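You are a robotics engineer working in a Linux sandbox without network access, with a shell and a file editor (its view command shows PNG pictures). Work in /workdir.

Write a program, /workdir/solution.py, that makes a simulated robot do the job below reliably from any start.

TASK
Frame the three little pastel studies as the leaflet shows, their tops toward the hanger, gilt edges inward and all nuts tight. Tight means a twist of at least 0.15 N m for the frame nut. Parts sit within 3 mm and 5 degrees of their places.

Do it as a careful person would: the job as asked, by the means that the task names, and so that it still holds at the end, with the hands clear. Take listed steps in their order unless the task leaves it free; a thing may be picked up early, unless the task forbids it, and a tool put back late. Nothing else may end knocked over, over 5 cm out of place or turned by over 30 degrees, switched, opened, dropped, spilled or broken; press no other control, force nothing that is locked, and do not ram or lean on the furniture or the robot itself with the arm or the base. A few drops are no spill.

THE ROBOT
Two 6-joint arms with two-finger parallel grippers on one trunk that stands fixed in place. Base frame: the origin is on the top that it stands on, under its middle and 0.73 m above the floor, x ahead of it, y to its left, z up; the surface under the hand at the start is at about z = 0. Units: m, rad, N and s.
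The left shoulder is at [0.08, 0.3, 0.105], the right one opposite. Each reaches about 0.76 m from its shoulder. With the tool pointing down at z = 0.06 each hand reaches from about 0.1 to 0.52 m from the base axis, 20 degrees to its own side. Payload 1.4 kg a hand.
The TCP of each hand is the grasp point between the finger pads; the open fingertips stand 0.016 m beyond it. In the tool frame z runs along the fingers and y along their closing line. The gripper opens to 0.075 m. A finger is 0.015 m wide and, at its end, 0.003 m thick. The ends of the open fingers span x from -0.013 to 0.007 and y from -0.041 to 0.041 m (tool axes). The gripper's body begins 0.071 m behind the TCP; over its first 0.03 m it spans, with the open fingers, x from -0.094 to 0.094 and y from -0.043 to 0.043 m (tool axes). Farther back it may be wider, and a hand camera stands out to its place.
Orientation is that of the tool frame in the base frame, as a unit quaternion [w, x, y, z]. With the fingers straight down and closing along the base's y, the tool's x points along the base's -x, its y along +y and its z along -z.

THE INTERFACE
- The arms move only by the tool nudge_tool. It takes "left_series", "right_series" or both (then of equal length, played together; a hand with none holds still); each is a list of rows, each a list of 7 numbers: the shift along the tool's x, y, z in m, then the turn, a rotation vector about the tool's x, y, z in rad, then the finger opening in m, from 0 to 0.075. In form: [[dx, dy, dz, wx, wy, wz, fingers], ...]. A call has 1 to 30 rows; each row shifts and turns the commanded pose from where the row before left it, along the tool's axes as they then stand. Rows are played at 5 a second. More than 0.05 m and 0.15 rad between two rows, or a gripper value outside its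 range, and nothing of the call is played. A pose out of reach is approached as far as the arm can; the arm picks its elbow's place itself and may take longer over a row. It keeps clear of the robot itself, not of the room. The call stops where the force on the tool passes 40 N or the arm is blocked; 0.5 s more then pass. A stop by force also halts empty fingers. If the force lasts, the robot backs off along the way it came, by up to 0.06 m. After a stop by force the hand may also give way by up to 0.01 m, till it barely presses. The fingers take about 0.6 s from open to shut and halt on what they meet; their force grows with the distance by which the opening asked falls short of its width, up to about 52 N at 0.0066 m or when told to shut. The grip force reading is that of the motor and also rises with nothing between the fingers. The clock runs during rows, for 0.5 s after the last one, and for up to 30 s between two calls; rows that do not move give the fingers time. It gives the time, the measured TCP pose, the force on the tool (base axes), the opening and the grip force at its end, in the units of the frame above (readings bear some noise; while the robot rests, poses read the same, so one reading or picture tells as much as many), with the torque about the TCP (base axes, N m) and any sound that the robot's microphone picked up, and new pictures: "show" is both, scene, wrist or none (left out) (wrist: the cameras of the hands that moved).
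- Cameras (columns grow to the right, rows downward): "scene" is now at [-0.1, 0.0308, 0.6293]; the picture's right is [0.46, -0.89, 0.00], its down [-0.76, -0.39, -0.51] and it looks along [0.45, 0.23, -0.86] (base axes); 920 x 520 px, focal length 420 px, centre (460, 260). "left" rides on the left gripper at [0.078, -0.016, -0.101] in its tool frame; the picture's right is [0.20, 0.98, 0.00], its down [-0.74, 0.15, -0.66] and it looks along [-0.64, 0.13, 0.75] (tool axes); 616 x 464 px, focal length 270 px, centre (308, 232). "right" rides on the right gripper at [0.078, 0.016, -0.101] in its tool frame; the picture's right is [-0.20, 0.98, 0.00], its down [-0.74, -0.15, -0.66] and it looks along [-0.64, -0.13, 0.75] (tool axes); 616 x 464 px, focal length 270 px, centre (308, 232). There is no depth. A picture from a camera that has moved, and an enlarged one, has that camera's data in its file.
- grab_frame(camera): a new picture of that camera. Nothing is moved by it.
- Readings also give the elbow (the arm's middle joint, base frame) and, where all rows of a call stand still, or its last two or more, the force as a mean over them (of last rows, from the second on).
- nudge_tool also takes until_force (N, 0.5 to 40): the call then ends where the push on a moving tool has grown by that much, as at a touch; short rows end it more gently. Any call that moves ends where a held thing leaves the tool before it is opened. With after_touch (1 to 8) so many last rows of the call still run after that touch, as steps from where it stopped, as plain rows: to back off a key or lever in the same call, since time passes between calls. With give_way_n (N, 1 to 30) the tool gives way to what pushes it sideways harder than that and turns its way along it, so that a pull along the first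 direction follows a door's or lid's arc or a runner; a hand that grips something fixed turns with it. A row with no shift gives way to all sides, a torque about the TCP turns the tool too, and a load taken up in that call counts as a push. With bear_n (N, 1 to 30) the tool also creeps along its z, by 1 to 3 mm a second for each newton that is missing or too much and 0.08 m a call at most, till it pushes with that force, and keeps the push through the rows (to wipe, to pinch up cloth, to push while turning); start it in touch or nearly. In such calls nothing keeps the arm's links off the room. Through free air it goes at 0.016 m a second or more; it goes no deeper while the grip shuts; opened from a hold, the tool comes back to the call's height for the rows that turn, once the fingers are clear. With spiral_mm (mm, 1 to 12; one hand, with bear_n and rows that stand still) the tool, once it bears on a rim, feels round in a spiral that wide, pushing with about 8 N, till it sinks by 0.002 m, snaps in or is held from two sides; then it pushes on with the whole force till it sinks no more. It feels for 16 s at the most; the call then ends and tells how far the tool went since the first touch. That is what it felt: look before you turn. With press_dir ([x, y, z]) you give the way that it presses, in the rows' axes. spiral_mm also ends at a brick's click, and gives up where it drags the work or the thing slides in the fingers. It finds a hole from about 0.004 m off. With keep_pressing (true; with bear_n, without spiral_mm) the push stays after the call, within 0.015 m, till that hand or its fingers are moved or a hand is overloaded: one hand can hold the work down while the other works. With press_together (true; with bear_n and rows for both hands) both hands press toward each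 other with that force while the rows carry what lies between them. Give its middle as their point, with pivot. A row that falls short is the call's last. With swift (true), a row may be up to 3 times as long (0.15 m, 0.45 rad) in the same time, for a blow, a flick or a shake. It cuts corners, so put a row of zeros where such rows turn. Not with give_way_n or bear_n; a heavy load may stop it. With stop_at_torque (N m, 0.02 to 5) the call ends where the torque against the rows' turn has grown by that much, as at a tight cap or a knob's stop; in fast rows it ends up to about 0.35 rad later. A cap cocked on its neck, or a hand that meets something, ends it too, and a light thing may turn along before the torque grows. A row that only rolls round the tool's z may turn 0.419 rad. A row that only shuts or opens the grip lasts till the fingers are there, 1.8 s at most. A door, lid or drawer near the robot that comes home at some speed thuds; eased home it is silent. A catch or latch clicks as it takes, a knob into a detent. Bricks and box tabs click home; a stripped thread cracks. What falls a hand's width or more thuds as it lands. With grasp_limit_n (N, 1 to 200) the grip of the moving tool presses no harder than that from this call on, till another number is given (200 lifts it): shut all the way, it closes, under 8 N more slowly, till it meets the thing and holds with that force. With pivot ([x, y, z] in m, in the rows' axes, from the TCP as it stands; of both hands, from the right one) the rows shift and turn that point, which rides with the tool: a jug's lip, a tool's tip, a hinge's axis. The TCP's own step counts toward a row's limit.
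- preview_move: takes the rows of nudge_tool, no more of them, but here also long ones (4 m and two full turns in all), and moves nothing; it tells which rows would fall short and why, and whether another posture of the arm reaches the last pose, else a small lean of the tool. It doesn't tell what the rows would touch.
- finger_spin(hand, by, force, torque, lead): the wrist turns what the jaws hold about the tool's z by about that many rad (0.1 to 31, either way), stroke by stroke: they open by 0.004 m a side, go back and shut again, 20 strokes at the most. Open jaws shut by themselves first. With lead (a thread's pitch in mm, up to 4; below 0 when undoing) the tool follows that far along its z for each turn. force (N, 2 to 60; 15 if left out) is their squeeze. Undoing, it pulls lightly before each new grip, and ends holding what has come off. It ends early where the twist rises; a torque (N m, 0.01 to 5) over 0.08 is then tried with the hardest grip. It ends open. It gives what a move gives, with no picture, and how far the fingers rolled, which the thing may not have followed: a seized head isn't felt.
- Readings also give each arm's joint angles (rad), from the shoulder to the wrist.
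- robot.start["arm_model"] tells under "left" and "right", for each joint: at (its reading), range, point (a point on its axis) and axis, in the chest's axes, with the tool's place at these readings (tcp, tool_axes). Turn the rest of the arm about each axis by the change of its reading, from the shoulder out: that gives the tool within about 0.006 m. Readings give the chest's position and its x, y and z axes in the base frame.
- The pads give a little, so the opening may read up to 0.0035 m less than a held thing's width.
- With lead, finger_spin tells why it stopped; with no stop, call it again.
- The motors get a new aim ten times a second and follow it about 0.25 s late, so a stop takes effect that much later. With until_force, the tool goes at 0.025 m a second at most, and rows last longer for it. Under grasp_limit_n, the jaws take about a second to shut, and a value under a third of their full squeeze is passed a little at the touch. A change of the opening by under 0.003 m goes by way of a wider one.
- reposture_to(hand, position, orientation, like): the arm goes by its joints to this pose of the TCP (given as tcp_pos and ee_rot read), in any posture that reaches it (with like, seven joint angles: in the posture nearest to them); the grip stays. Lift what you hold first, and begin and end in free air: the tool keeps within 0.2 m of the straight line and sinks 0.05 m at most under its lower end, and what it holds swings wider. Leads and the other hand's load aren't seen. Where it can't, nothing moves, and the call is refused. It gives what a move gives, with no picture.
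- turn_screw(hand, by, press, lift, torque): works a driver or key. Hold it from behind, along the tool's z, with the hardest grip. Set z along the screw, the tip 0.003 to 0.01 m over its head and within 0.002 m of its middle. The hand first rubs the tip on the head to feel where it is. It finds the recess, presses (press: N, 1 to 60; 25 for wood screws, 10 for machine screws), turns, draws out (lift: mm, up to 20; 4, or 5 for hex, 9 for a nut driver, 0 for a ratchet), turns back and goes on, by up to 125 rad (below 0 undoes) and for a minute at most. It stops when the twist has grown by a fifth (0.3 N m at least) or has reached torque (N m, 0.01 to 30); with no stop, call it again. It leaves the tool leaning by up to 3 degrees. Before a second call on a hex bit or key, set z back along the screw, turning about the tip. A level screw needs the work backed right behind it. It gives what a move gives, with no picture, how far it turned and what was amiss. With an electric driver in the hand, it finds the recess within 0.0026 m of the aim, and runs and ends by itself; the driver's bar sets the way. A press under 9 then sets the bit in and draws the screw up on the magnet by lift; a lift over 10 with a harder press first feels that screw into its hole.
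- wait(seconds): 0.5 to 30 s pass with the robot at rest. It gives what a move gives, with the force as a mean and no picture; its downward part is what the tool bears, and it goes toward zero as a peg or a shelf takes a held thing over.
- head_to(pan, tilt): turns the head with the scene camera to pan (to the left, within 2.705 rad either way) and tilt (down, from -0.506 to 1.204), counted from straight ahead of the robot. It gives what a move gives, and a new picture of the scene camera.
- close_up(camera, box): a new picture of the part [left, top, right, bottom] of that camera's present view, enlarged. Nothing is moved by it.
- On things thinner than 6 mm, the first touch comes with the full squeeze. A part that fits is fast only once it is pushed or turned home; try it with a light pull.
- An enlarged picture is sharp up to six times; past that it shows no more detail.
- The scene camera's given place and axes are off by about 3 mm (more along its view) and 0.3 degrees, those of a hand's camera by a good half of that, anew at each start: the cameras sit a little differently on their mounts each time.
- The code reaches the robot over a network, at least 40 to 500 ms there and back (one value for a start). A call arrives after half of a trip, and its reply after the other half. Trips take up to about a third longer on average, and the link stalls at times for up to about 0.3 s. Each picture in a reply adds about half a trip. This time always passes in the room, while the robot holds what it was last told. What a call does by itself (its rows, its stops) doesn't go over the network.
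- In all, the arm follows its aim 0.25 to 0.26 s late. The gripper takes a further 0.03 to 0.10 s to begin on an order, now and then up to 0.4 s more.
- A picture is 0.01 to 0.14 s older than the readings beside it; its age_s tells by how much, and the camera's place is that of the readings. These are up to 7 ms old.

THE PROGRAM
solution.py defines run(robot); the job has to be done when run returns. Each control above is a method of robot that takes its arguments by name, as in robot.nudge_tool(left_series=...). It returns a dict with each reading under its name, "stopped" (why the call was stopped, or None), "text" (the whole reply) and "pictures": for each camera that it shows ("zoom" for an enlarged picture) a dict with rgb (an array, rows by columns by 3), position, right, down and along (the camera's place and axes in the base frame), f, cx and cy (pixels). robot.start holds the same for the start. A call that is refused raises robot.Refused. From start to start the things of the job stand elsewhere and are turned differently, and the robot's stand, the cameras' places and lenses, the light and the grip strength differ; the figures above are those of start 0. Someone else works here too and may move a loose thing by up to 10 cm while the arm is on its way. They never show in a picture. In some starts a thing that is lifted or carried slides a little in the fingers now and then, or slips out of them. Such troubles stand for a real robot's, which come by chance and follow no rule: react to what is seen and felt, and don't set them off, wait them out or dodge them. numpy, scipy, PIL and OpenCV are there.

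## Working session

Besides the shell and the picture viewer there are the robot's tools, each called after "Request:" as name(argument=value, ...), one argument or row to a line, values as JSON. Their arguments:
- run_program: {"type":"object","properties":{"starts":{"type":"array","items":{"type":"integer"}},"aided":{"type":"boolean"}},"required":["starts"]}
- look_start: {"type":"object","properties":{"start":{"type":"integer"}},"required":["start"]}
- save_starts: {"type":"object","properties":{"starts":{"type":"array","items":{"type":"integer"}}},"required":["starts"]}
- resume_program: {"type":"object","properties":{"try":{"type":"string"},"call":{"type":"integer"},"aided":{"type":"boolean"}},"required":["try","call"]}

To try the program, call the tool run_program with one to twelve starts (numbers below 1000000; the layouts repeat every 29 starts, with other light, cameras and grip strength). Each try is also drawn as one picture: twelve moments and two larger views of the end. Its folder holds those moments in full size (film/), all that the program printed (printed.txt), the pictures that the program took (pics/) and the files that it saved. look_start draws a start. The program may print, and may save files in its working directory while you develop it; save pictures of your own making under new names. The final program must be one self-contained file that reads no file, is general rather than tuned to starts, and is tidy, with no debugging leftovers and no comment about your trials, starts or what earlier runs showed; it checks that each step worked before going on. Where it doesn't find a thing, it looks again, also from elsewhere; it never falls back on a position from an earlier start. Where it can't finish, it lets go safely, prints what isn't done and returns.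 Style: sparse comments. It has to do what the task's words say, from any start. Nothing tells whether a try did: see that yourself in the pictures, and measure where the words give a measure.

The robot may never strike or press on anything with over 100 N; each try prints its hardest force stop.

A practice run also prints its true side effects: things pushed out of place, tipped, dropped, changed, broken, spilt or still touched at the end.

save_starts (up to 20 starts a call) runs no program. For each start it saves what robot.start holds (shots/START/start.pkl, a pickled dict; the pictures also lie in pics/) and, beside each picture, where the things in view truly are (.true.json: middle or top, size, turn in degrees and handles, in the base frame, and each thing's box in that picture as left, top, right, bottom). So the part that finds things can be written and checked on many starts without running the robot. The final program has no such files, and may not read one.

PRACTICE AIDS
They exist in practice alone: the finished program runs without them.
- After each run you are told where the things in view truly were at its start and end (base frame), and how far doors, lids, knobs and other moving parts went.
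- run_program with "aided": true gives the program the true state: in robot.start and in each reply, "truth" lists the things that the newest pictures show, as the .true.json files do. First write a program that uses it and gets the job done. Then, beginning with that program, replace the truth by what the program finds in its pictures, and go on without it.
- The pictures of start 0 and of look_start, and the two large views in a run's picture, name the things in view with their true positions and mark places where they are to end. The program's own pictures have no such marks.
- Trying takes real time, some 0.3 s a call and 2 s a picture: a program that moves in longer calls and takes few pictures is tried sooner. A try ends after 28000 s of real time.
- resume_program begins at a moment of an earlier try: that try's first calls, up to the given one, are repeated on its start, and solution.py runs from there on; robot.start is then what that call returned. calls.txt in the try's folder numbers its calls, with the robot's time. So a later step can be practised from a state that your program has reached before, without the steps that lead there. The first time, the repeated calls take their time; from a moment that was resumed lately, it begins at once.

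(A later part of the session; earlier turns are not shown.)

```bash
cd /workdir; cat src/i_plan.py
```

```text
# ---------------------------------------------------------------- where parts go and how to hold them

DOWN = np.diag([-1.0, 1.0, -1.0])
FINGER_END = np.array([[6, 0, 17], [-3, 0, 17], [-14, 0, 2]]) * MM
PAD = np.array([0, 0, 10 * MM])
BACK_OFF = frame(None, [0, 0, -32 * MM])
BITE, SHEET_OPENING, SHEET_TILT = 18 * MM, 28 * MM, 4 * DEG
NUT_OPENING, STROKE = 38 * MM, np.arange(119, -120, -7) * DEG
HOOK = 22 * MM


class Slot:
    """A place on the back. entry is the height over it at which the part first meets its guide."""

    def __init__(self, stage, shape, x, y, z, yaw, entry, name=''):
        self.stage, self.shape, self.name, self.entry = stage, shape, name or shape.name, entry * MM
        turns = range(0, 360, {NUT: 20, LONG_SPACER: 180, SHORT_SPACER: 180, GLAZING: 180}.get(shape, 360))
        self.poses = np.array([flat(x * MM, y * MM, z * MM, (yaw + t) * DEG) for t in turns])
        self.part, self.tight, self.turns = None, shape is not NUT, 0.0

    @property
    def done(self):
        return self.part is not None and self.tight

    @property
    def ledge(self):
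        """The height at which the part may catch on the end of the studs' thread."""
        return self.entry - (STUD_TOP - THREAD_END) * MM


def make_slots():
    slots = [Slot(0, STUDY, x, 0, BOARD - POCKET_DEPTH, 0, POCKET_DEPTH, name) for name, x in POCKETS.items()]
    slots += [Slot(1, LONG_SPACER, 0, y, BOARD, 0, STUD_TOP - BOARD) for y in both(68)]
    slots += [Slot(2, SHORT_SPACER, x, 0, BOARD, 90, PIN_TOP - BOARD) for x in both(125)]
    slots += [Slot(3, GLAZING, 0, 0, 30, 0, STUD_TOP - 30)]
    slots += [Slot(4, LONG_MOULDING, 0, y, 33, 180 * (y > 0), STUD_TOP - 33) for y in both(68)]
    slots += [Slot(5, SHORT_MOULDING, x, 0, 33, np.sign(x) * 90, STUD_TOP - 40) for x in both(125)]
    return slots + [Slot(6, NUT, x, y, 47, 0, STUD_TOP - 47) for x, y in STUDS]


def girth(shape):
    return shape.size[{STUDY: 0, GLAZING: 2}.get(shape, 1)]


def marks_of(shape):
    """The points of a part that have to meet their places."""
    return shape.holes if len(shape.holes) else shape.corners[shape.corners[:, 2] == 0]


def sole_of(shape):
    """Points that cover a part's footprint, just off the ground."""
    return np.unique((part_skin(shape) * [1, 1, 0] / (4 * MM)).round(), axis=0) * 4 * MM + 3 * MM * UP


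def hanging(pose, marks, heights):
    """pose, raised and tipped so that its marks are about that much higher."""
    z, along, across = np.linalg.lstsq(np.c_[np.ones(len(marks)), marks[:, :2]], heights, rcond=None)[0]
    return pose @ frame(turn([across, -along, 0]), z * UP)


def straddle(shape, yaw, along, pitch, roll=0.0):
    """The hand across a part, with the lower finger's end just over the part's underside."""
    R = spin(0, roll) @ spin(1, pitch) @ DOWN
    lowest = (FINGER_END @ R.T)[:, 2].min() - abs(np.sin(roll)) * girth(shape) / 2
    p = np.array([along, 0, 0]) - R @ PAD
    p[2] = (4.5 * MM if shape in (STUDY, NUT) else 3 * MM) - lowest - abs(roll) * 15 * MM
    return flat(0, 0, 0, yaw) @ frame(R, p)


def pinch(yaw, along, slant, flip, tilt):
    """The hand on a long edge of the glazing, tilted along that edge."""
    edge = np.array([along, GLAZING.size[1] / 2, GLAZING.size[2] / 2])
    z, y = np.array([np.sin(slant), -np.cos(slant), 0]), UP * flip
    level = frame(np.c_[np.cross(y, z), y, z], edge + (BITE - FINGER_END[0, 2]) * z)
    return flat(0, 0, 0, yaw) @ swung(level, [tilt, 0, 0], edge + BITE / 2 * z)


class Grips:
    """Hand poses in a part's frame, as it is taken and as it is then held, and what speaks against each."""

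    def __init__(self, taken, held, costs):
        self.taken, self.held, self.costs = np.array(taken), np.array(held), np.array(costs)

    def __getitem__(self, some):
        return Grips(self.taken[some], self.held[some], self.costs[some])

    def best(self, count):
        return self[np.argsort(self.costs)[:count]]


@functools.lru_cache(None)
def grips(shape, dragging=False):
    if shape is GLAZING:
        options = np.array(list(itertools.product((0, 180), range(-60, 61, 30), range(-40, 41, 10), both(1), range(15, 36, 5))))
        poses = [[pinch(yaw * DEG, along * MM, slant * DEG, flip, t * DEG) for t in (tilt, 0)]
                 for yaw, along, slant, flip, tilt in options]
        return Grips(*zip(*poses), np.square(options / [1, 40, 50, 1, 30])[:, [1, 2, 4]].sum(1))
    if shape is STUDY:
        options = [(yaw, 0, pitch, roll) for yaw in (90, 270) for pitch in (-10, 0, 10) for roll in range(-12, 13, 3)]
    elif shape is NUT:
        pitches = range(-35, 36, 5) if dragging else range(-15, 16, 5)
        options = [(yaw, -pitch / 10, pitch, 0) for yaw in range(0, 360, 15) for pitch in pitches]
    else:
        reach = shape.size[0] / MM / 2 - (37 if shape is LONG_MOULDING else 10)
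        reach = reach if dragging else min(reach, 40)
        options = [(yaw, along, pitch, 0) for yaw in (0, 180) for along in np.linspace(-reach, reach, 11 if dragging else 7)
                   for pitch in range(-45, 46, 5)]
    poses = np.array([straddle(shape, yaw * DEG, along * MM, pitch * DEG, roll * DEG) for yaw, along, pitch, roll in options])
    costs = [(along / (150 if dragging else 40)) ** 2 + (pitch / 25) ** 2 + abs(roll) / 8 for _, along, pitch, roll in options]
    X = spread_over(poses, skin([PALM, LENS, STRUT], 8 * MM))
    return Grips(poses, poses, costs)[np.min([solid.distance(X) for solid in shape.solids], 0).min(1) > 5 * MM]


def awkward(part, options):
    """Whether part, with these grips open to it, had better be dragged elsewhere before it is taken up."""
    return part.shape is not GLAZING and options.costs.min(initial=np.inf) > 2.5


def releases(slot):
    """The poses on the back in which a part may be let go, and what speaks against each."""
    if slot.shape is STUDY:
        angles = np.array([s * a for a in range(4, 33, 4) for s in both(1)])
        corners = [np.array([-np.sign(a), 1, 0]) * STUDY.size / 2 for a in angles]
        tips = [swung(np.eye(4), [-2.5 * DEG, -a * DEG, 0], corner) for a, corner in zip(angles, corners)]
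        return slot.poses[0] @ tips, (np.abs(angles) - 4) / 20
    return slot.poses, np.zeros(len(slot.poses))


def tipped(held, angle, reach):
    """The glazing in its own frame, with the side of the hand at held lifted about a line that far beyond its middle."""
    side = np.sign(held[1, 3])
    return swung(np.eye(4), [side * angle, 0, 0], np.array([0, -side * reach, 0]))


def leaning(shape, held):
    """How a part goes on the studs: the glazing with its far edge first."""
    return tipped(held, SHEET_TILT, shape.holes[:, 1].max()) if shape is GLAZING else np.eye(4)


class Planner:
    def __init__(self, bench):
        self.bench, self.hand = bench, bench.hand
        self.rng, self.whim = np.random.default_rng(1), 0.01

    def bearing(self, X):
        """The direction in which the arm's foot sees the points X."""
        away = X - self.hand.chain.foot
        return np.arctan2(away[..., 1], away[..., 0])

    def homeward(self, part):
        """A shift that brings a far part nearer to the arm's foot."""
        away = (part.pose[:3, 3] - self.hand.chain.foot) * [1, 1, 0]
        return -unit(away) * np.clip(norm(away) - 0.5, 0, 0.1)

    def strain(self, *poses):
        """0 where the hand reaches all the poses with ease, infinite where it misses one."""
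        ease = np.min([self.hand.calibration.ease(M) for M in poses], 0)
        return np.where(ease > 0, 2 * (1 - ease) ** 2, np.inf)

    def fits(self, relief, poses, opening):
        tips, rest = relief.hand(poses, opening)
        return (tips > -0.5 * MM) & (rest > 3 * MM)

    def opening_for(self, relief, pose, shape):
        """The widest sensible opening with which the hand gets to pose, or None."""
        for spare in (18 * MM, 12 * MM, 7 * MM):
            opening = SHEET_OPENING if shape is GLAZING else min(girth(shape) + spare, 75 * MM)
            if self.fits(relief, np.array([pose, pose @ BACK_OFF]), opening).all():
                return opening

    def takeable(self, part, dragging=False, without=None):
        """The grips that the arm reaches and has room for."""
        options = grips(part.shape, dragging)
        picks = part.pose @ options.taken
        options = Grips(options.taken, options.held, options.costs + self.strain(picks, picks @ BACK_OFF))
        options = options[np.isfinite(options.costs)]
        if not len(options.costs):
            return options
        relief, picks = self.bench.relief(part, without), part.pose @ options.taken
        opening = SHEET_OPENING if part.shape is GLAZING else girth(part.shape) + 7 * MM
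        return options[self.fits(relief, picks, opening) & self.fits(relief, picks @ BACK_OFF, opening)]

    def placings(self, slot, options, backs):
        """For each pose of the back, each release and each grip: the hand's pose and its cost."""
        places, costs = releases(slot)
        hands = backs[:, None, None] @ (places[:, None] @ [leaning(slot.shape, M) @ M for M in options.held])
        return hands, self.strain(hands, raised(hands, slot.entry + 12 * MM)) + options.costs + costs[:, None]

    def placing(self, slot, part):
        """The best way to bring part to slot: cost, grip and the release on the back; or None."""
        options = self.takeable(part)
        if not len(options.costs):
            return None
        hands, costs = (v[0] for v in self.placings(slot, options, self.bench.back.pose[None]))
        order = np.argsort(costs + self.whim * self.rng.random(costs.shape), axis=None)[:min(100, np.isfinite(costs).sum())]
        relief = self.bench.relief(part) if len(order) else None
        for r, g in zip(*np.unravel_index(order, costs.shape)):
            if self.fits(relief, raised(hands[r, g], 8 * MM * (part.shape is GLAZING)), girth(part.shape) + 6 * MM):
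                return costs[r, g], options[g], releases(slot)[0][r] @ leaning(part.shape, options.held[g])

    def circling(self, slot, backs):
        """For each pose of the back: the upright hand at the nut in slot, turned step by step."""
        centres = (backs @ slot.poses[0])[:, :3, 3]
        hands = np.tile(straddle(NUT, 0, 0, 0), (len(backs), len(STROKE), 1, 1))
        hands[..., :3, :3] = spin(2, self.bearing(centres)[:, None] + STROKE) @ DOWN
        hands[..., :3, 3] += centres[:, None]
        return hands

    def stroke(self, slot):
        """The hand's poses for the longest good stroke that tightens the nut in slot; or None."""
        hands = self.circling(slot, self.bench.back.pose[None])[0]
        costs, relief = self.strain(hands, raised(hands, 20 * MM)), self.bench.relief(slot.part)
        tips, rest = relief.hand(hands, NUT_OPENING)
        costs[(tips < 0) | (rest < 12 * MM)] = np.inf
        runs = [((costs[k:k + n] - 1.8).sum(), k, n) for n in range(12, 26) for k in range(len(hands) - n + 1)]
        cost, k, n = min(runs)
        return hands[k:k + n] if np.isfinite(cost) else None

    def poke(self, spot, part):
        """The best pose of the shut hand with its tip on spot, or None."""
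        options = np.array(list(itertools.product(range(0, 360, 15), range(-55, 66, 5)))) * DEG
        poses = spin(2, self.bearing(spot)) @ spin(1, -options[:, 1]) @ spin(2, options[:, 0]) @ DOWN
        poses = np.array([frame(R) for R in poses])
        ends = spread_over(poses, hand_skin(0)[0])
        poses[:, :3, 3] = spot - np.take_along_axis(ends, ends[..., 2].argmin(1)[:, None, None], 1)[:, 0]
        costs = self.strain(poses, raised(poses, 20 * MM)) + options[:, 1] ** 2 + 0.2 * wrap(options[:, 0]) ** 2
        relief = self.bench.relief(part)
        for k in np.argsort(costs)[:min(60, np.isfinite(costs).sum())]:
            if self.fits(relief, raised(poses[k], 1 * MM), 0):
                return poses[k]

    def raking(self, nut):
        """How to draw a far nut nearer with the flat of a finger: the hand's pose behind it and the stroke; or None."""
        relief, centre, ways = self.bench.relief(nut), nut.pose[:3, 3], []
        for angle, pitch, side in itertools.product(range(-60, 61, 10), range(46, 61, 2), both(1)):
            heading = spin(2, self.bearing(centre) + angle * DEG)
            R = heading @ spin(1, -pitch * DEG) @ spin(2, side * np.pi / 2) @ DOWN
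            tip = centre + heading @ [HOOK, 0, NUT.size[2] - 2 * MM]
            pose = frame(R, tip - R @ [-1 * MM, side * 3 * MM, FINGER_END[0, 2]])
            cost = self.strain(pose, raised(pose, 15 * MM)) + (pitch / 25) ** 2 + (angle / 40) ** 2
            ways += [(cost - length / 40, pose, -length * MM * heading[:, 0]) for length in (70, 45, 25) if np.isfinite(cost)]
        for cost, pose, stroke in sorted(ways, key=lambda way: way[0]):
            soles = spread_over(between(nut.pose, moved(nut.pose, stroke), 6 * MM), sole_of(NUT))
            hands = raised(between(moved(pose, stroke), pose), -5 * MM)
            if relief.above(soles).min() > 0 and self.fits(relief, hands, 0).all():
                return pose, stroke

    def slide_for(self, load, handles, worth, checked):
        """How to slide load to a better pose: the part to hold, the grip and the end pose; or None.

        worth rates many poses roughly, checked rates one with all that may stand in the way."""
        relief, start, sole = self.bench.relief(load), load.pose, sole_of(load.shape)
        steps = self.rng.uniform(-1, 1, (6000, 3)) * [0.35, 0.2, 2.0] * self.rng.uniform(0, 1, (6000, 3)) ** 1.5
        ends = np.array([moved(start, [x, y, 0, 0, 0, a * (load.shape is not NUT)]) for x, y, a in steps])
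        ends = ends[self.bench.inside(spread_over(ends, load.shape.corners)).min(1) > -10 * MM]
        ends = ends[self.bench.inside(ends[:, :3, 3]) > 20 * MM]
        ends = np.array(list(itertools.islice((M for M in ends if relief.above(carry(M, sole)) > 0), 700)) or [start])
        effort = np.array([norm(gap(start, M) * [1, 1, 0, 0, 0, load.shape.size[0] / 2]) for M in ends])
        rough, now = worth(ends), min(worth(start[None])[0], checked(start))
        choices = [(part, self.takeable(part, True)) for part in handles]
        best, tried = (0, None), 0
        for k in np.argsort(effort - rough):
            if rough[k] - effort[k] - now <= best[0] or tried > 25:
                break
            way = between(start, ends[k], 6 * MM)
            if relief.above(spread_over(way, sole), False).min() < 0:
                continue
            cost, part, grip = min((self.handle_for(load, part, options, way, relief) for part, options in choices),
                                   key=lambda r: r[0])
            if rough[k] - effort[k] - now - 0.05 * cost > best[0]:
                tried += 1
                gain = min(rough[k], checked(ends[k])) - effort[k] - now - 0.05 * cost
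                best = max(best, (gain, (part, grip, ends[k])), key=lambda r: r[0])
        return best[1]

    def handle_for(self, load, part, options, way, relief):
        """The best grip on part to lead load along way; one that has to twist little is better."""
        hands = way[::-4, None] @ (inv(load.pose) @ part.pose @ options.held)
        d, spread = gap(load.pose, way[-1]), norm(load.shape.size[:2]) / 3.6
        arms = hands[..., :3, 3] - way[::-4, None, :3, 3]
        twist = (spread ** 2 * d[5] - np.cross(arms, d[:3])[..., 2]) / np.hypot(norm(d[:3]), spread * d[5])
        costs = options.costs + self.strain(hands).max(0) + (np.abs(twist).max(0) / 0.06) ** 2
        for g in np.argsort(costs)[:min(12, np.isfinite(costs).sum())]:
            if self.fits(relief, hands[:, g], girth(part.shape) + 7 * MM).all():
                return costs[g], part, options[g]
        return np.inf, None, None

    def fetching(self, part, slots):
        """A slide that brings part to where it can be taken up for one of the slots."""
        options = grips(part.shape)
        costs = np.min([self.placings(slot, options, self.bench.back.pose[None])[1][0].min(0) for slot in slots], 0)
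        options = Grips(options.taken, options.held, costs) if np.isfinite(costs).any() else options
        options = options.best(40)
        relief, opening = self.bench.relief(part), girth(part.shape) + 12 * MM

        def worth(poses, checked=False):
            picks = poses[:, None] @ options.taken
            costs = self.strain(picks, picks @ BACK_OFF) + options.costs
            if checked:
                costs[~(self.fits(relief, picks, opening) & self.fits(relief, picks @ BACK_OFF, opening))] = np.inf
            cost, far = costs.min(1), norm(poses[:, :2, 3] - self.hand.chain.foot[:2])
            return np.where(np.isfinite(cost), 3 - 0.2 * np.minimum(cost, 8), -3 * np.abs(far - 0.35))

        return self.slide_for(part, [part], worth, lambda pose: worth(pose[None], True)[0])

    def shifting(self, slots, handles):
        """A slide of the back after which as many of the slots as may be can be filled, in their order."""
        bench, start = self.bench, self.bench.back.pose
        parts = {slot: [p for p in bench.spare() if p.name == slot.name] for slot in slots}
        options = {part: self.takeable(part, without=bench.back) for part in bench.spare()}
        far = {part: self.takeable(part, True, bench.back) for part, some in options.items() if awkward(part, some)}
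        outline = Relief([b for b in bench.parts if b.rides(bench.back)])

        def tally(cost_of):
            worth, alive = 0, True
            for _, group in itertools.groupby(slots, lambda slot: slot.stage):
                costs = np.array([cost_of(slot) for slot in group])
                worth = worth + (alive * np.isfinite(costs) * (1 - 0.08 * np.minimum(costs, 8))).sum(0)
                alive = alive & np.isfinite(costs).all(0)
                if not np.any(alive):
                    break
            return worth

        def blocked(part, some, backs):
            """For each pose of the back and each grip: whether the back is in the way of the hand or of what it drags."""
            X = spread_over(part.pose @ some.taken, hand_skin(30)[1])
            X = np.take_along_axis(X, np.argsort(X[..., 2])[:, :400:6, None], 1)
            if part in far:
                X = np.hstack([X, np.tile(carry(part.pose, sole_of(part.shape)[::20]), (len(X), 1, 1))])
                X = np.hstack([X + self.homeward(part) * share for share in (0, 0.5, 1)])
            return np.array([outline.above(spread_over(start @ inv(M), X)) for M in backs]) < 2 * MM

        def rough_cost(slot, backs):
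            if slot.shape is NUT:
                hands = self.circling(slot, backs)
                return np.sort(self.strain(hands, raised(hands, 20 * MM)))[:, :18].mean(1)
            part = max(parts[slot], key=lambda p: len(options[p].costs))
            some = (grips(slot.shape) if part in far else options[part]).best(100)
            costs = self.placings(slot, some, backs)[1].min(1)
            costs[blocked(part, far[part].best(20), backs).all(1) if part in far else blocked(part, some, backs)] = np.inf
            return costs.min(1, initial=np.inf)

        def draggable(part):
            some = self.takeable(part, True)
            return len(some.costs) and not blocked(part, some, [bench.back.pose]).all() or part.shape is NUT and self.raking(part)

        def exact_cost(slot):
            if slot.shape is NUT:
                way = self.stroke(slot)
                return (25 - len(way)) / 6 if way is not None and (slot.part or any(map(draggable, parts[slot]))) else np.inf
            ways = [self.placing(slot, part) for part in parts[slot]]
            return min([np.inf] + [way[0] for way in ways if way] + [2.0 for p in parts[slot] if p in far and draggable(p)])

        def checked(back):
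            bench.back.pose = back
            worth = tally(exact_cost)
            bench.back.pose = start
            return worth

        return self.slide_for(bench.back, handles, lambda backs: tally(lambda slot: rough_cost(slot, backs)), checked)

    def lifted(self, q, height):
        """The angles nearest to q that have the hand at least that high."""
        calibration, chain = self.hand.calibration, self.hand.chain
        M = calibration.model(calibration.x, q)
        M[2, 3] = max(M[2, 3], height)
        for _ in range(8):
            q, stretch = calibration.solve(M)
            M[:2, 3] += unit(M[:2, 3] - chain.foot[:2]) * (max(-calibration.self_room(q), 0) - max(8 * MM - stretch, 0))
        return np.clip(q, chain.low + 2 * DEG, chain.high - 2 * DEG)

    def headroom(self, relief, a, b, opening, closest, wide):
        """The least clearance of hand and load between the angles a and b; closest is allowed toward the robot itself."""
        calibration, load = self.hand.calibration, self.bench.held
        line = np.linspace(a, b, int(norm(b - a) / 0.035) + 2)
        if calibration.self_room(line).min() < closest:
            return -1.0
        poses = calibration.model(calibration.x, line)
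        if wide:
            poses[:, 2, 3] -= 0.035 * norm(poses[:, :2, 3] - self.hand.chain.foot[:2]) ** 2  # the arm trails when lifting
        tips, rest = hand_skin(int(round(opening / MM)))
        near = tips if load is None else np.vstack([tips, carry(load.local, part_skin(load.shape))])
        near, rest = spread_over(poses, near), spread_over(poses, rest)
        strays = near[..., 2].min() - MAT - 10 * MM if wide else np.inf  # a flat part may have been moved into the way
        return min(relief.above(near, wide).min(), relief.above(rest).min(), strays)

    def route(self, goal, opening):
        """Joint angles that lead over everything to the angles goal, as low as is safe."""
        calibration, start = self.hand.calibration, self.hand.q
        relief, best = self.bench.relief(self.bench.held), (-np.inf, None)
        closest = min(calibration.self_room(start), calibration.self_room(goal), 0) - 2 * MM
        middle = calibration.solve(frame(DOWN, self.hand.chain.foot + [0.28, -0.03, 0]))[0]
        middle[5] = (start[5] + goal[5]) / 2
        for detour in ([], [middle]):
            for height in np.arange(0.04, 0.22, 0.012):
                path = [start] + [self.lifted(q, height) for q in [start] + detour + [goal]] + [goal]
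                ends = min(self.headroom(relief, a, b, opening, closest, False) for a, b in (path[:2], path[-2:]))
                room = min(self.headroom(relief, a, b, opening, closest, True) for a, b in zip(path[1:-2], path[2:-1]))
                room = min(room - 10 * MM, ends + 1 * MM)
                if room > 0:
                    return path[1:]
                best = max(best, (room, path[1:]), key=lambda r: r[0])
        if best[0] < -12 * MM:
            raise Trouble('no free way')
        return best[1]
```

```bash
cd /workdir; cat src/j_job.py
```

```text
# ---------------------------------------------------------------- the job

SLIDE = np.diag([1.5 * MM, 0.4 * MM, 1 * MM, 0.3 * DEG, 4 * DEG, 0.3 * DEG]) ** 2
SAG = np.diag([0, 0, 4 * MM, 0, 0, 0]) ** 2
TWIST, NUT_RUN, PITCH = 0.22, 5 * MM, 0.8 * MM
SEARCH = np.array([[x, y, 0] for x, y in ((0, 0), (0, 0), (0, 0), (1, 0), (-1, 0), (0, 1), (0, -1), (0, 0))]) * MM


class Job:
    def __init__(self, robot):
        self.bench = Bench(robot)
        self.hand, self.plan, self.slots = self.bench.hand, Planner(self.bench), make_slots()
        self.hold = self.origin = None

    def travel(self, goal, opening=None):
        hand = self.hand
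        hand.trim = np.zeros(6)
        wide = hand.width if self.bench.held else max(hand.width, opening or 0)
        path = self.plan.route(hand.calibration.joints(goal), wide)
        steps = [15 * MM] + [(22 if self.bench.held else 35) * MM] * (len(path) - 2) + [10 * MM]
        hand.must(path, opening, step=steps, still=3)

    def warm_up(self):
        """A few looks from safely high up, to learn the arm's errors."""
        hand = self.hand
        for yaw, pitch, reach in ((0, 0, 0.3), (-80, 0, 0.27), (0, 25, 0.45), (80, 0, 0.35)):
            spot = np.r_[hand.chain.foot[:2] + reach * np.array([0.97, -0.24]), 0.125]
            q = hand.calibration.joints(frame(spin(2, yaw * DEG) @ spin(1, -pitch * DEG) @ DOWN, spot))
            hand.must([q], still=3)
            self.bench.look()

    def reach_for(self, part, grip, load):
        """Brings the open fingers round part, which rides on load or is it."""
        bench, hand = self.bench, self.hand
        opening = self.plan.opening_for(bench.relief(part), part.pose @ grip.taken, part.shape)
        if not opening:
            raise Trouble(f'no room for the fingers at the {part.name}')
        self.travel(part.pose @ grip.taken @ BACK_OFF, opening)
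        if not bench.study(load, loose(5 * MM, 4 * DEG) if load.askew else lying(2 * MM, 1 * DEG)):
            raise Trouble(f'the {part.name} is not where it was')
        goal = part.pose @ grip.taken
        if part.shape is GLAZING:
            hand.settle(goal @ BACK_OFF, PAD[None], 1.5 * MM, 0, 4)
            hand.go(between(hand.pose, goal), step=8 * MM)
            hand.settle(goal, PAD[None], 1.5 * MM, 0, 3)
        else:
            hand.go(between(hand.pose, raised(goal, 4 * MM)), step=10 * MM)
            hand.settle(goal, PAD[None], 1.2 * MM, 4 * MM, 5)
        log('around', part.name, fd(gap(goal, hand.pose)))

    def scoop(self, sheet, grip):
        """Lifts the glazing's edge on the lower finger till it lies along the fingers."""
        hand = self.hand
        angle = 0.6 * norm(turn_of(grip.taken[:3, :3] @ grip.held[:3, :3].T))
        goal = sheet.pose @ tipped(grip.held, angle, REST.size[1] / 2) @ grip.held
        hand.go(between(hand.pose, raised(goal, 8 * MM)), step=6 * MM)
        hand.settle(goal, PAD[None], 3 * MM, 0, 3)
        log('scooped', fd(gap(goal, hand.pose))); truth('glaz')

    def take(self, part, grip, load=None):
        """Shuts the fingers on part; load is what then comes along."""
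        bench, hand, load = self.bench, self.hand, load or part
        self.reach_for(part, grip, load)
        if part.shape is GLAZING:
            self.scoop(part, grip)
        hand.grip(0)
        log('grip', part.name, hand.width, fd(gap(part.pose @ grip.held, hand.pose)))
        if abs(hand.width - girth(part.shape) + 1 * MM) > 4 * MM:
            raise Trouble(f'missed the {part.name}')
        if part.shape is GLAZING:
            part.pose = hand.pose @ inv(grip.held)
        elif part is load:
            bench.study(part, lying(1.5 * MM, 1 * DEG, 0.2 * MM, 0.1 * DEG))
        self.origin, load.askew = load.pose, False
        load.attach(hand.body)
        bench.held, self.hold = load, load.local

    def let_go(self, part, spare=7 * MM):
        """Opens the fingers and draws them out."""
        bench, hand = self.bench, self.hand
        if bench.held:
            bench.held.attach(None)
            bench.held = None
        hand.grip(girth(part.shape) + spare)
        away = hand.pose @ BACK_OFF
        if part.shape is GLAZING:
            # Sinking on the way out lowers the sheet's edge with the wedge of the lower finger.
            away = raised(swung(away, 3 * DEG * unit(np.cross(UP, away[:3, 2])), away[:3, 3]), -7 * MM)
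        hand.go(between(hand.pose, away), step=12 * MM)

    def slide(self, load, part, grip, end):
        """Holds part and leads load over the mat to end."""
        bench, hand = self.bench, self.hand
        self.take(part, grip, load)
        load.attach(None)
        bench.held = None
        hold = inv(part.pose) @ hand.pose
        last = np.inf
        for _ in range(10):
            load.pose = flat(*load.pose[:2, 3], MAT, yaw_of(load.pose))
            left = gap(load.pose, end)
            way = norm(left[:2]) + abs(left[5]) * load.shape.size[0] / 2
            log('sliding', load.name, fmt(load.pose), 'left', fd(left), hand.force, hand.torque, hand.width)
            if way < (5 if load is bench.back else 12) * MM or way > last - 1 * MM:
                break
            last = way
            leg = moved(load.pose, left * min(1, (0.05 if load is bench.back else 0.15) / way))
            before, aims = hand.pose, [M @ inv(load.pose) @ hand.pose for M in between(load.pose, leg)]
            hand.go([raised(M, (part.pose @ hold)[2, 3] - M[2, 3]) for M in aims], step=8 * MM)
            load.pose = hand.pose @ inv(before) @ load.pose
            load.pose = flat(*load.pose[:2, 3], MAT, yaw_of(load.pose))
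            if not bench.study(load, lying(3 * MM, 3 * DEG), 1.0) or abs(hand.width - girth(part.shape)) > 5 * MM:
                raise Trouble(f'the {load.name} did not follow')
        self.let_go(part)
        bench.study(load, lying(3 * MM, 1.5 * DEG))

    def rake(self, nut, hook, stroke):
        """Draws a nut over the mat with the shut fingers laid over its far edge."""
        bench, hand = self.bench, self.hand
        self.travel(raised(hook, 20 * MM), 0)
        offset = hook[:3, 3] - nut.pose[:3, 3]
        for rise in (10 * MM, 0):
            if not bench.study(nut, lying(2 * MM, 1 * DEG)):
                raise Trouble('the nut is not where it was')
            hook = frame(hook[:3, :3], nut.pose[:3, 3] + offset)
            hand.settle(raised(hook, 5 * MM), PAD[None], 2 * MM, rise, 7)
        log('over nut', fd(gap(hook, hand.pose)), hand.force)
        hand.go([raised(hook, -9 * MM)], step=3 * MM)
        log('on nut', fd(gap(hook, hand.pose)), hand.force)
        before = hand.pose[:3, 3]
        hand.go(raised(between(hook, moved(hook, stroke)), -9 * MM), step=4 * MM)
        log('raked', fd(gap(moved(hook, stroke), hand.pose)), hand.force)
        nut.pose = moved(nut.pose, (hand.pose[:3, 3] - before) * [1, 1, 0])
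        hand.trim = np.zeros(6)
        hand.go([raised(hand.pose, 35 * MM)], step=6 * MM, still=2)
        if not bench.study(nut, lying(6 * MM, 1 * DEG)):
            raise Trouble('the nut did not follow')

    def inspect(self, slot):
        """Measures the held part against the back with both cameras; the part may have slid in the fingers."""
        bench, part, back = self.bench, self.bench.held, self.bench.back
        spots = np.vstack([carry(part.pose, part.shape.corners), carry(back.pose @ slot.poses[0], part.shape.corners)])
        views = [bench.wrist_view(), bench.zoom(spots)]
        part.local = self.hold
        support, _ = bench.look({back: lying(2 * MM, 0.7 * DEG), part: loose(0.4 * MM, 0.25 * DEG)}, views)
        if support < 0.65:
            raise Trouble('lost sight of the frame')
        if part.support < 0.85:
            kept, agreed, part.local = part.local, part.support, self.hold
            before = views[0].project(carry(part.pose, part.shape.corners))
            bench.refit(part, in_axes(self.hand.pose, SLIDE) + SAG, views, 20 * MM)
            pixels = norm(views[0].project(carry(part.pose, part.shape.corners)) - before).max()
            log('slip?', fd(gap(self.hold, part.local)), agreed, part.support, pixels)
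            if part.support > agreed + 0.05 and pixels > 2.5:
                self.hold = part.local
            else:
                part.local, part.support = kept, agreed
        if part.support < 0.6:
            raise Trouble(f'lost sight of the {part.name} in the hand')

    def hand_for(self, place, height=0.0):
        """The hand's pose that has the held part that high over the pose place on the back."""
        return raised(self.bench.back.pose @ place, height) @ inv(self.bench.held.local)

    def offsets(self, place, height=0.0):
        """How far the held part's marks are from there."""
        part = self.bench.held
        marks = marks_of(part.shape)
        return carry(part.pose, marks) - carry(raised(self.bench.back.pose @ place, height), marks)

    def line_up(self, slot, place, height, tolerance):
        """From a little higher, brings the held part to that height over place."""
        hand, part = self.hand, self.bench.held
        for attempt in range(3):
            hand.settle(self.hand_for(place, height), carry(part.local, marks_of(part.shape)), tolerance,
                        0 if attempt else 4 * MM, 5)
            before = self.offsets(place, height)
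            if attempt and norm(surprise[:, :2]).max() < 1.5 * MM and norm(before[:, :2]).max() < 1.5 * tolerance:
                return
            self.inspect(slot)
            miss = self.offsets(place, height)
            surprise = miss - before
            log('lined up', mm(miss))
            if norm(miss[:, :2]).max() < tolerance and np.abs(miss[:, 2]).max() < 2 * MM:
                return

    def seat_study(self, slot, place):
        bench, hand, part = self.bench, self.hand, self.bench.held
        inward = np.sign(place[:3, 2] * [1, 1, 0])
        start = moved(place, -2 * MM * inward)
        self.line_up(slot, start, slot.entry + 3 * MM, 0.8 * MM)
        hand.go([self.hand_for(start, -1.5 * MM)], step=2 * MM)
        log('down', fd(gap(bench.back.pose @ place, part.pose)), hand.force)
        for push in np.array([[2.5, 3, 0], [4.5, 5, 0], [5, 6.5, 0], [5, 8, 0]]) * MM:
            hand.go([self.hand_for(moved(place, push * inward), -1.5 * MM)], step=1.5 * MM)
            reached = (gap(place, inv(bench.back.pose) @ part.pose)[:3] * inward)[:2]
            log('slid', mm(reached), hand.force)
            if (reached > [-1.5 * MM, 1 * MM]).all():
                break

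    def touch_down(self, slot, place, shift, height, tolerance):
        """Lowers the held part, that far off place, onto its guides; returns how high over their tips it then is."""
        entry, aim = slot.entry, moved(place, shift)
        self.line_up(slot, aim, entry + height, tolerance)
        for depth in (8 * MM, 12 * MM):
            self.hand.go([self.hand_for(aim, entry - depth)], step=2.5 * MM)
            heights = self.offsets(place, entry)[:, 2]
            log('   read', mm(self.offsets(place, entry)))
            if heights.max() < -5 * MM and height < 5 * MM or heights.mean() > -1.5 * MM:
                break
        if slot.shape is NUT and heights.max() > -4 * MM and height < 5 * MM:
            self.shake_down(aim, entry - 7 * MM, entry - 9 * MM, 2.5 * MM)
            log('   swayed', mm(self.offsets(place, entry)))
        self.inspect(slot)
        log('   seen', mm(self.offsets(place, entry)))
        truth(slot.name)
        return self.offsets(place, entry)[:, 2].max()

    def lift_off(self, camera, error):
        """Lifts the held part off a guide's tip, which has told how much farther from camera it is than was thought."""
        hand, part = self.hand, self.bench.held
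        sight = unit(part.pose[:3, 3] - camera[:3, 3])
        part.pose = moved(part.pose, sight / max(-sight[2], 0.4) * error)
        self.hold, hand.trim = part.local, np.zeros(6)
        hand.go([raised(hand.pose, 8 * MM)], step=4 * MM)

    def engage(self, slot, place):
        """Lowers the held part till its holes have taken the guides."""
        bench, hand = self.bench, self.hand
        if slot.shape is NUT:
            # Only the hand's camera sees a nut; set down beside its bore, it feels the height of the stud.
            top = self.touch_down(slot, place, 5 * MM * (inv(bench.back.pose) @ hand.pose)[:3, 1], 8 * MM, 1.5 * MM)
            if top < -8 * MM:
                raise Trouble('the nut is not over its stud')
            self.lift_off(hand.pose @ hand.lens, top)
        for shift in SEARCH:
            top = self.touch_down(slot, place, shift, 3 * MM, (0.8 if slot.shape is NUT else 0.6) * MM)
            if top < -3.3 * MM:
                return
            self.lift_off(hand.pose @ hand.lens if slot.shape is NUT else bench.head.pose,
                          0.7 * np.clip(top + 0.5 * MM, -3 * MM, 3 * MM))
        raise Trouble(f'the {slot.name} does not go on')

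    def shake_down(self, place, start, end, width):
        """Lowers the held part while swaying it to and fro across its guides."""
        heights = np.maximum(np.linspace(start, 3 * end - 2 * start, len(SWAY)), end)
        self.hand.go([self.hand_for(moved(place, width * way), z) for way, z in zip(SWAY, heights)], step=4 * MM)

    def thread(self, slot, place):
        hand = self.hand
        self.engage(slot, place)
        hand.trim = np.zeros(6)
        if slot.shape is NUT:
            return
        ledge = slot.ledge
        for width in (2.5, 3.5, 2.5, 4.5) if ledge > 12 * MM else ():
            hand.settle(self.hand_for(place, ledge + 3 * MM), PAD[None], 1 * MM, 0, 2)
            self.shake_down(place, ledge + 2 * MM, ledge - 7 * MM, width * MM)
            log('   ledge read', mm(self.offsets(place, ledge)))
            self.inspect(slot)
            log('   ledge seen', mm(self.offsets(place, ledge)))
            if self.offsets(place, ledge)[:, 2].max() < -2.5 * MM:
                break
        else:
            if ledge > 12 * MM:
                return
        for _ in range(4):
            height = self.offsets(place)[:, 2].mean()
            if height < 1.5 * MM:
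                break
            self.shake_down(place, height, max(height - 14 * MM, -4 * MM), (2.5 if ledge < 12 * MM else 1) * MM)
            log('down', mm(self.offsets(place)), hand.force)

    def check_seat(self, slot, part, nominal):
        """Measures a part that was let go on its guides; returns how far its marks are from their places."""
        bench, marks = self.bench, marks_of(part.shape)
        part.attach(bench.back)
        guesses, part.local = [part.local], nominal
        views = [bench.wrist_view(), bench.zoom(carry(bench.back.pose, BACK.corners))]
        bench.look({bench.back: lying(2 * MM, 1 * DEG), part: loose(0.7 * MM, 0.3 * DEG)}, views)
        best = part.support + 0.03 * (part.shape is not STUDY), part.local
        if part.shape is STUDY:
            guesses, doubt = [nominal], loose(1.5 * MM, 2 * DEG)
        else:
            guesses += [hanging(nominal, marks, np.array(heights))
                        for heights in itertools.product((0, max(slot.ledge, 4 * MM)), repeat=len(marks))]
            doubt = in_axes(part.pose, np.diag([0.6 * MM, 0.6 * MM, 3 * MM, 1.5 * DEG, 1.5 * DEG, 0.3 * DEG]) ** 2)
        for part.local in guesses:
            bench.refit(part, doubt, views, 6 * MM)
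            log('      guess', mm(carry(part.local, marks)[:, 2] - nominal[2, 3]), '%.2f %d' % (part.support, part.seen))
            if part.support > best[0] or part.shape is STUDY:
                best = part.support, part.local
        part.support, part.local = best
        log('SEATED?', slot.name, mm(carry(part.local, marks) - carry(nominal, marks)), '%.2f %d' % (part.support, part.seen))
        truth(part.name)
        if part.support < 0.6:
            raise Trouble(f'lost sight of the {part.name}')
        return carry(part.local, marks) - carry(nominal, marks)

    def press_home(self, part, hole):
        """Rubs a part to and fro with shut fingers, near a hole that hangs on its guide."""
        bench, hand = self.bench, self.hand
        spot = hole - np.sign(hole) * [min(45 * MM, abs(hole[0])), 0, 0] + part.shape.size * UP
        poke = self.plan.poke(carry(part.pose, spot), part)
        if poke is None:
            raise Trouble(f'no way to press on the {part.name}')
        self.travel(raised(poke, 14 * MM), 0)
        bench.look()
        hand.settle(raised(poke, 3 * MM), PAD[None], 1.5 * MM, 4 * MM, 4)
        strokes = SWAY * [14 * MM, min(14 * MM, part.shape.size[1] / 2), 0] @ part.pose[:3, :3].T
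        hand.go([moved(raised(poke, -7 * MM), stroke) for stroke in strokes], step=5 * MM)
        hand.go([raised(poke, 25 * MM)], step=10 * MM, still=1)

    def place(self, slot, part, grip, place):
        bench, hand = self.bench, self.hand
        self.take(part, grip)
        hand.go([raised(hand.pose, 12 * MM)], step=8 * MM)
        self.travel(self.hand_for(place, slot.entry + (16 if part.shape is NUT else 12) * MM))
        if part.shape is GLAZING:
            bench.study(part, loose(3 * MM, 1.2 * DEG))
            self.hold = part.local
        self.inspect(slot)
        (self.seat_study if part.shape is STUDY else self.thread)(slot, place)
        self.let_go(part)
        nominal = min(slot.poses, key=lambda M: norm(gap(M, place)))
        for _ in range(5):
            miss = self.check_seat(slot, part, nominal)
            if part.shape is STUDY:
                # A study that rests on its pocket's rim is taken up again, if the fingers get at it.
                good = norm(miss).max() < 2.8 * MM or norm(miss.mean(0)) < 3 * MM and not self.plan.placing(slot, part)
            else:
                good = miss[:, 2].max() < (9 if part.shape is NUT else 2.2) * MM and norm(miss[:, :2]).max() < 3.5 * MM
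            if good:
                slot.part, part.seated = part, True
                play = gap(nominal, part.local) * [1, 1, 0, 0, 0, 1] * min(1, 1 * MM / norm(miss[:, :2]).max())
                part.local = raised(moved(nominal, play), NUT_RUN * (part.shape is NUT))
            if good or part.shape in (STUDY, NUT):
                return
            self.press_home(part, part.shape.holes[miss[:, 2].argmax()])

    def tighten(self, slot, way):
        """Turns the nut down stroke by stroke along way, till it holds against TWIST at the very start of one."""
        bench, hand, nut = self.bench, self.hand, slot.part
        self.travel(way[0] @ BACK_OFF, NUT_OPENING)
        first, snug = slot.turns, False
        for count in range(60):
            if count % 5 == 0:
                if not bench.study(bench.back, lying(2 * MM, 1.5 * DEG)):
                    raise Trouble('lost sight of the frame')
                way[:, :2, 3] = (bench.back.pose @ slot.poses[0])[:2, 3]
                hand.go(between(hand.pose, raised(way[0], 2 * MM)), step=10 * MM)
                hand.settle(raised(way[0], 2 * MM), PAD[None], 1.2 * MM, 0, 3)
                hand.trim = np.zeros(6)
            hand.grip(0)
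            if abs(hand.width - girth(NUT) + 1 * MM) > 3.5 * MM:
                slot.part, nut.seated = None, False
                raise Trouble('the nut is not on its stud')
            free = not snug and slot.turns < 5
            stop = hand.play([hand.calibration.joints(M) for M in (way[:0:-2][::-1] if free else way[1:])],
                             step=(8 if snug else 35) * MM, stop_at_torque=TWIST, swift=free)
            reached = int(np.argmin([norm(gap(M, hand.pose)[3:]) for M in way]))
            log('stroke', count, reached, stop, hand.torque, hand.force, fd(gap(way[reached], hand.pose)), fmt(bench.back.pose))
            hand.grip(NUT_OPENING)
            if stop and 'torque' not in stop:
                raise Trouble(f'the arm stopped: {stop}')
            slot.turns += (STROKE[0] - STROKE[reached]) / (2 * np.pi)
            nut.local = raised(slot.poses[0], max(NUT_RUN - slot.turns * PITCH, 0))
            slot.tight, snug = bool(stop) and snug and reached < 4, bool(stop)
            if slot.tight or slot.turns > first + 12:
                break
            hand.go(raised(way[:reached + 1:3][::-1], 2 * MM), still=1, swift=True)
        hand.go(between(hand.pose, hand.pose @ BACK_OFF), step=12 * MM)
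        if slot.tight and slot.turns * PITCH < 0.8 * NUT_RUN:
            slot.tight = self.check_seat(slot, nut, slot.poses[0])[0, 2] < 2.5 * MM
        log('TIGHT', slot.tight, slot.turns)
        if not slot.tight:
            raise Trouble('the nut does not get tight')
        nut.local = slot.poses[0]

    def fetch(self, slots, anyway=False):
        """Brings nearer a part for one of the slots that is hard to take up; tells whether it did."""
        bench, plan = self.bench, self.plan
        distance = lambda part: norm(part.pose[:3, 3] - self.hand.chain.foot)
        for part in sorted(bench.spare(), key=distance):
            mine = [slot for slot in slots if slot.name == part.name]
            if not mine or part.shape is GLAZING or part.parent or not (anyway or awkward(part, plan.takeable(part))):
                continue
            way = plan.fetching(part, mine)
            if way:
                log('PLAN fetch', part.name, fmt(part.pose), fmt(way[2]), fmt(way[1].taken))
                self.slide(part, *way)
                return True
            way = plan.raking(part) if part.shape is NUT and distance(part) > 0.48 else None
            if way:
                log('PLAN rake', fmt(part.pose), fmt(way[0]), mm(way[1]))
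                self.rake(part, *way)
                return True
        return False

    def next_step(self):
        """Fills or tightens one of the slots that are due, or else makes that possible."""
        bench, plan = self.bench, self.plan
        slots = [slot for slot in self.slots if not slot.done]
        due = [slot for slot in slots if slot.stage == slots[0].stage and (slot.shape is not NUT or plan.stroke(slot) is not None)]
        for slot in due:
            if slot.part:
                log('PLAN tighten', fmt(slot.poses[0]), len(plan.stroke(slot)))
                return self.tighten(slot, plan.stroke(slot))
        ways = [(way, slot, part) for slot in due for part in bench.spare() if part.name == slot.name
                for way in [plan.placing(slot, part)] if way]
        best = min(ways, key=lambda w: (w[2].parent is None, w[0][0]), default=None)
        if (not best or best[0][0] > 3) and self.fetch(due):
            return
        if best:
            (cost, grip, place), slot, part = best
            log('PLAN place', slot.name, cost, fmt(grip.taken), fmt(place))
            return self.place(slot, part, grip, place)
        handles = [b for b in bench.parts if b.seated and b.shape in (LONG_SPACER, LONG_MOULDING, SHORT_MOULDING)]
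        way = plan.shifting(slots, handles) if handles else None
        if way:
            log('PLAN shift', fmt(bench.back.pose), fmt(way[2]), way[0].name, fmt(way[0].local), fmt(way[1].taken))
            self.slide(bench.back, *way)
        elif not self.fetch(due, True):
            raise Trouble(f'no way to bring the {slots[0].name} to its place')

    def put_back(self, part):
        """Returns the held part to where it was taken from."""
        hand, goal = self.hand, self.origin @ inv(part.local)
        hand.go([raised(hand.pose, 12 * MM)], step=6 * MM)
        self.travel(raised(goal, 12 * MM))
        hand.settle(goal, PAD[None], 2 * MM, 10 * MM, 7)
        self.let_go(part)

    def withdraw(self):
        """Empties the hand without dropping anything and takes the arm out of the way."""
        bench, hand, part = self.bench, self.hand, self.bench.held
        hand.rebase()
        if part and hand.width > 1 * MM:
            with contextlib.suppress(Trouble):
                self.put_back(part)
        if bench.held:
            part.attach(None)
            part.local, bench.held = part.local if hand.width > 1 * MM else None, None
        if hand.opening < 1 * MM < hand.width:
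            hand.play([], hand.width + 10 * MM, still=1)
        hand.play([self.plan.lifted(hand.q, hand.pose[2, 3] + 30 * MM)], step=10 * MM)
        hand.play([self.plan.lifted(q, 0.16) for q in (hand.q, bench.parking)], still=3)

    def work(self):
        bench, setbacks = self.bench, 0
        bench.first_survey()
        self.warm_up()
        for _ in range(90):
            if all(slot.done for slot in self.slots):
                return
            try:
                if setbacks:
                    self.withdraw()
                    bench.survey_again()
                elif strays := bench.strays([bench.zoom(bench.corners())]):
                    raise Trouble(f'the {strays[0].name} has moved')
                self.next_step()
                step_done(self)
                setbacks = 0
            except Trouble as trouble:
                print('Setback:', trouble)
                setback(self, trouble)
                setbacks += 1
                if setbacks > 6:
                    raise
            self.plan.whim = 0.01 + 0.3 * setbacks


def run(robot):
    job = Job(robot)
    try:
        job.work()
    except (Trouble, robot.Refused) as trouble:
        print('Giving up:', trouble)
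    job.withdraw()
    left = [slot.name if slot.part is None else 'tightening a nut' for slot in job.slots if not slot.done]
    print('Not done: ' + ', '.join(left) if left else 'The studies are framed and all four nuts are tight.')
```

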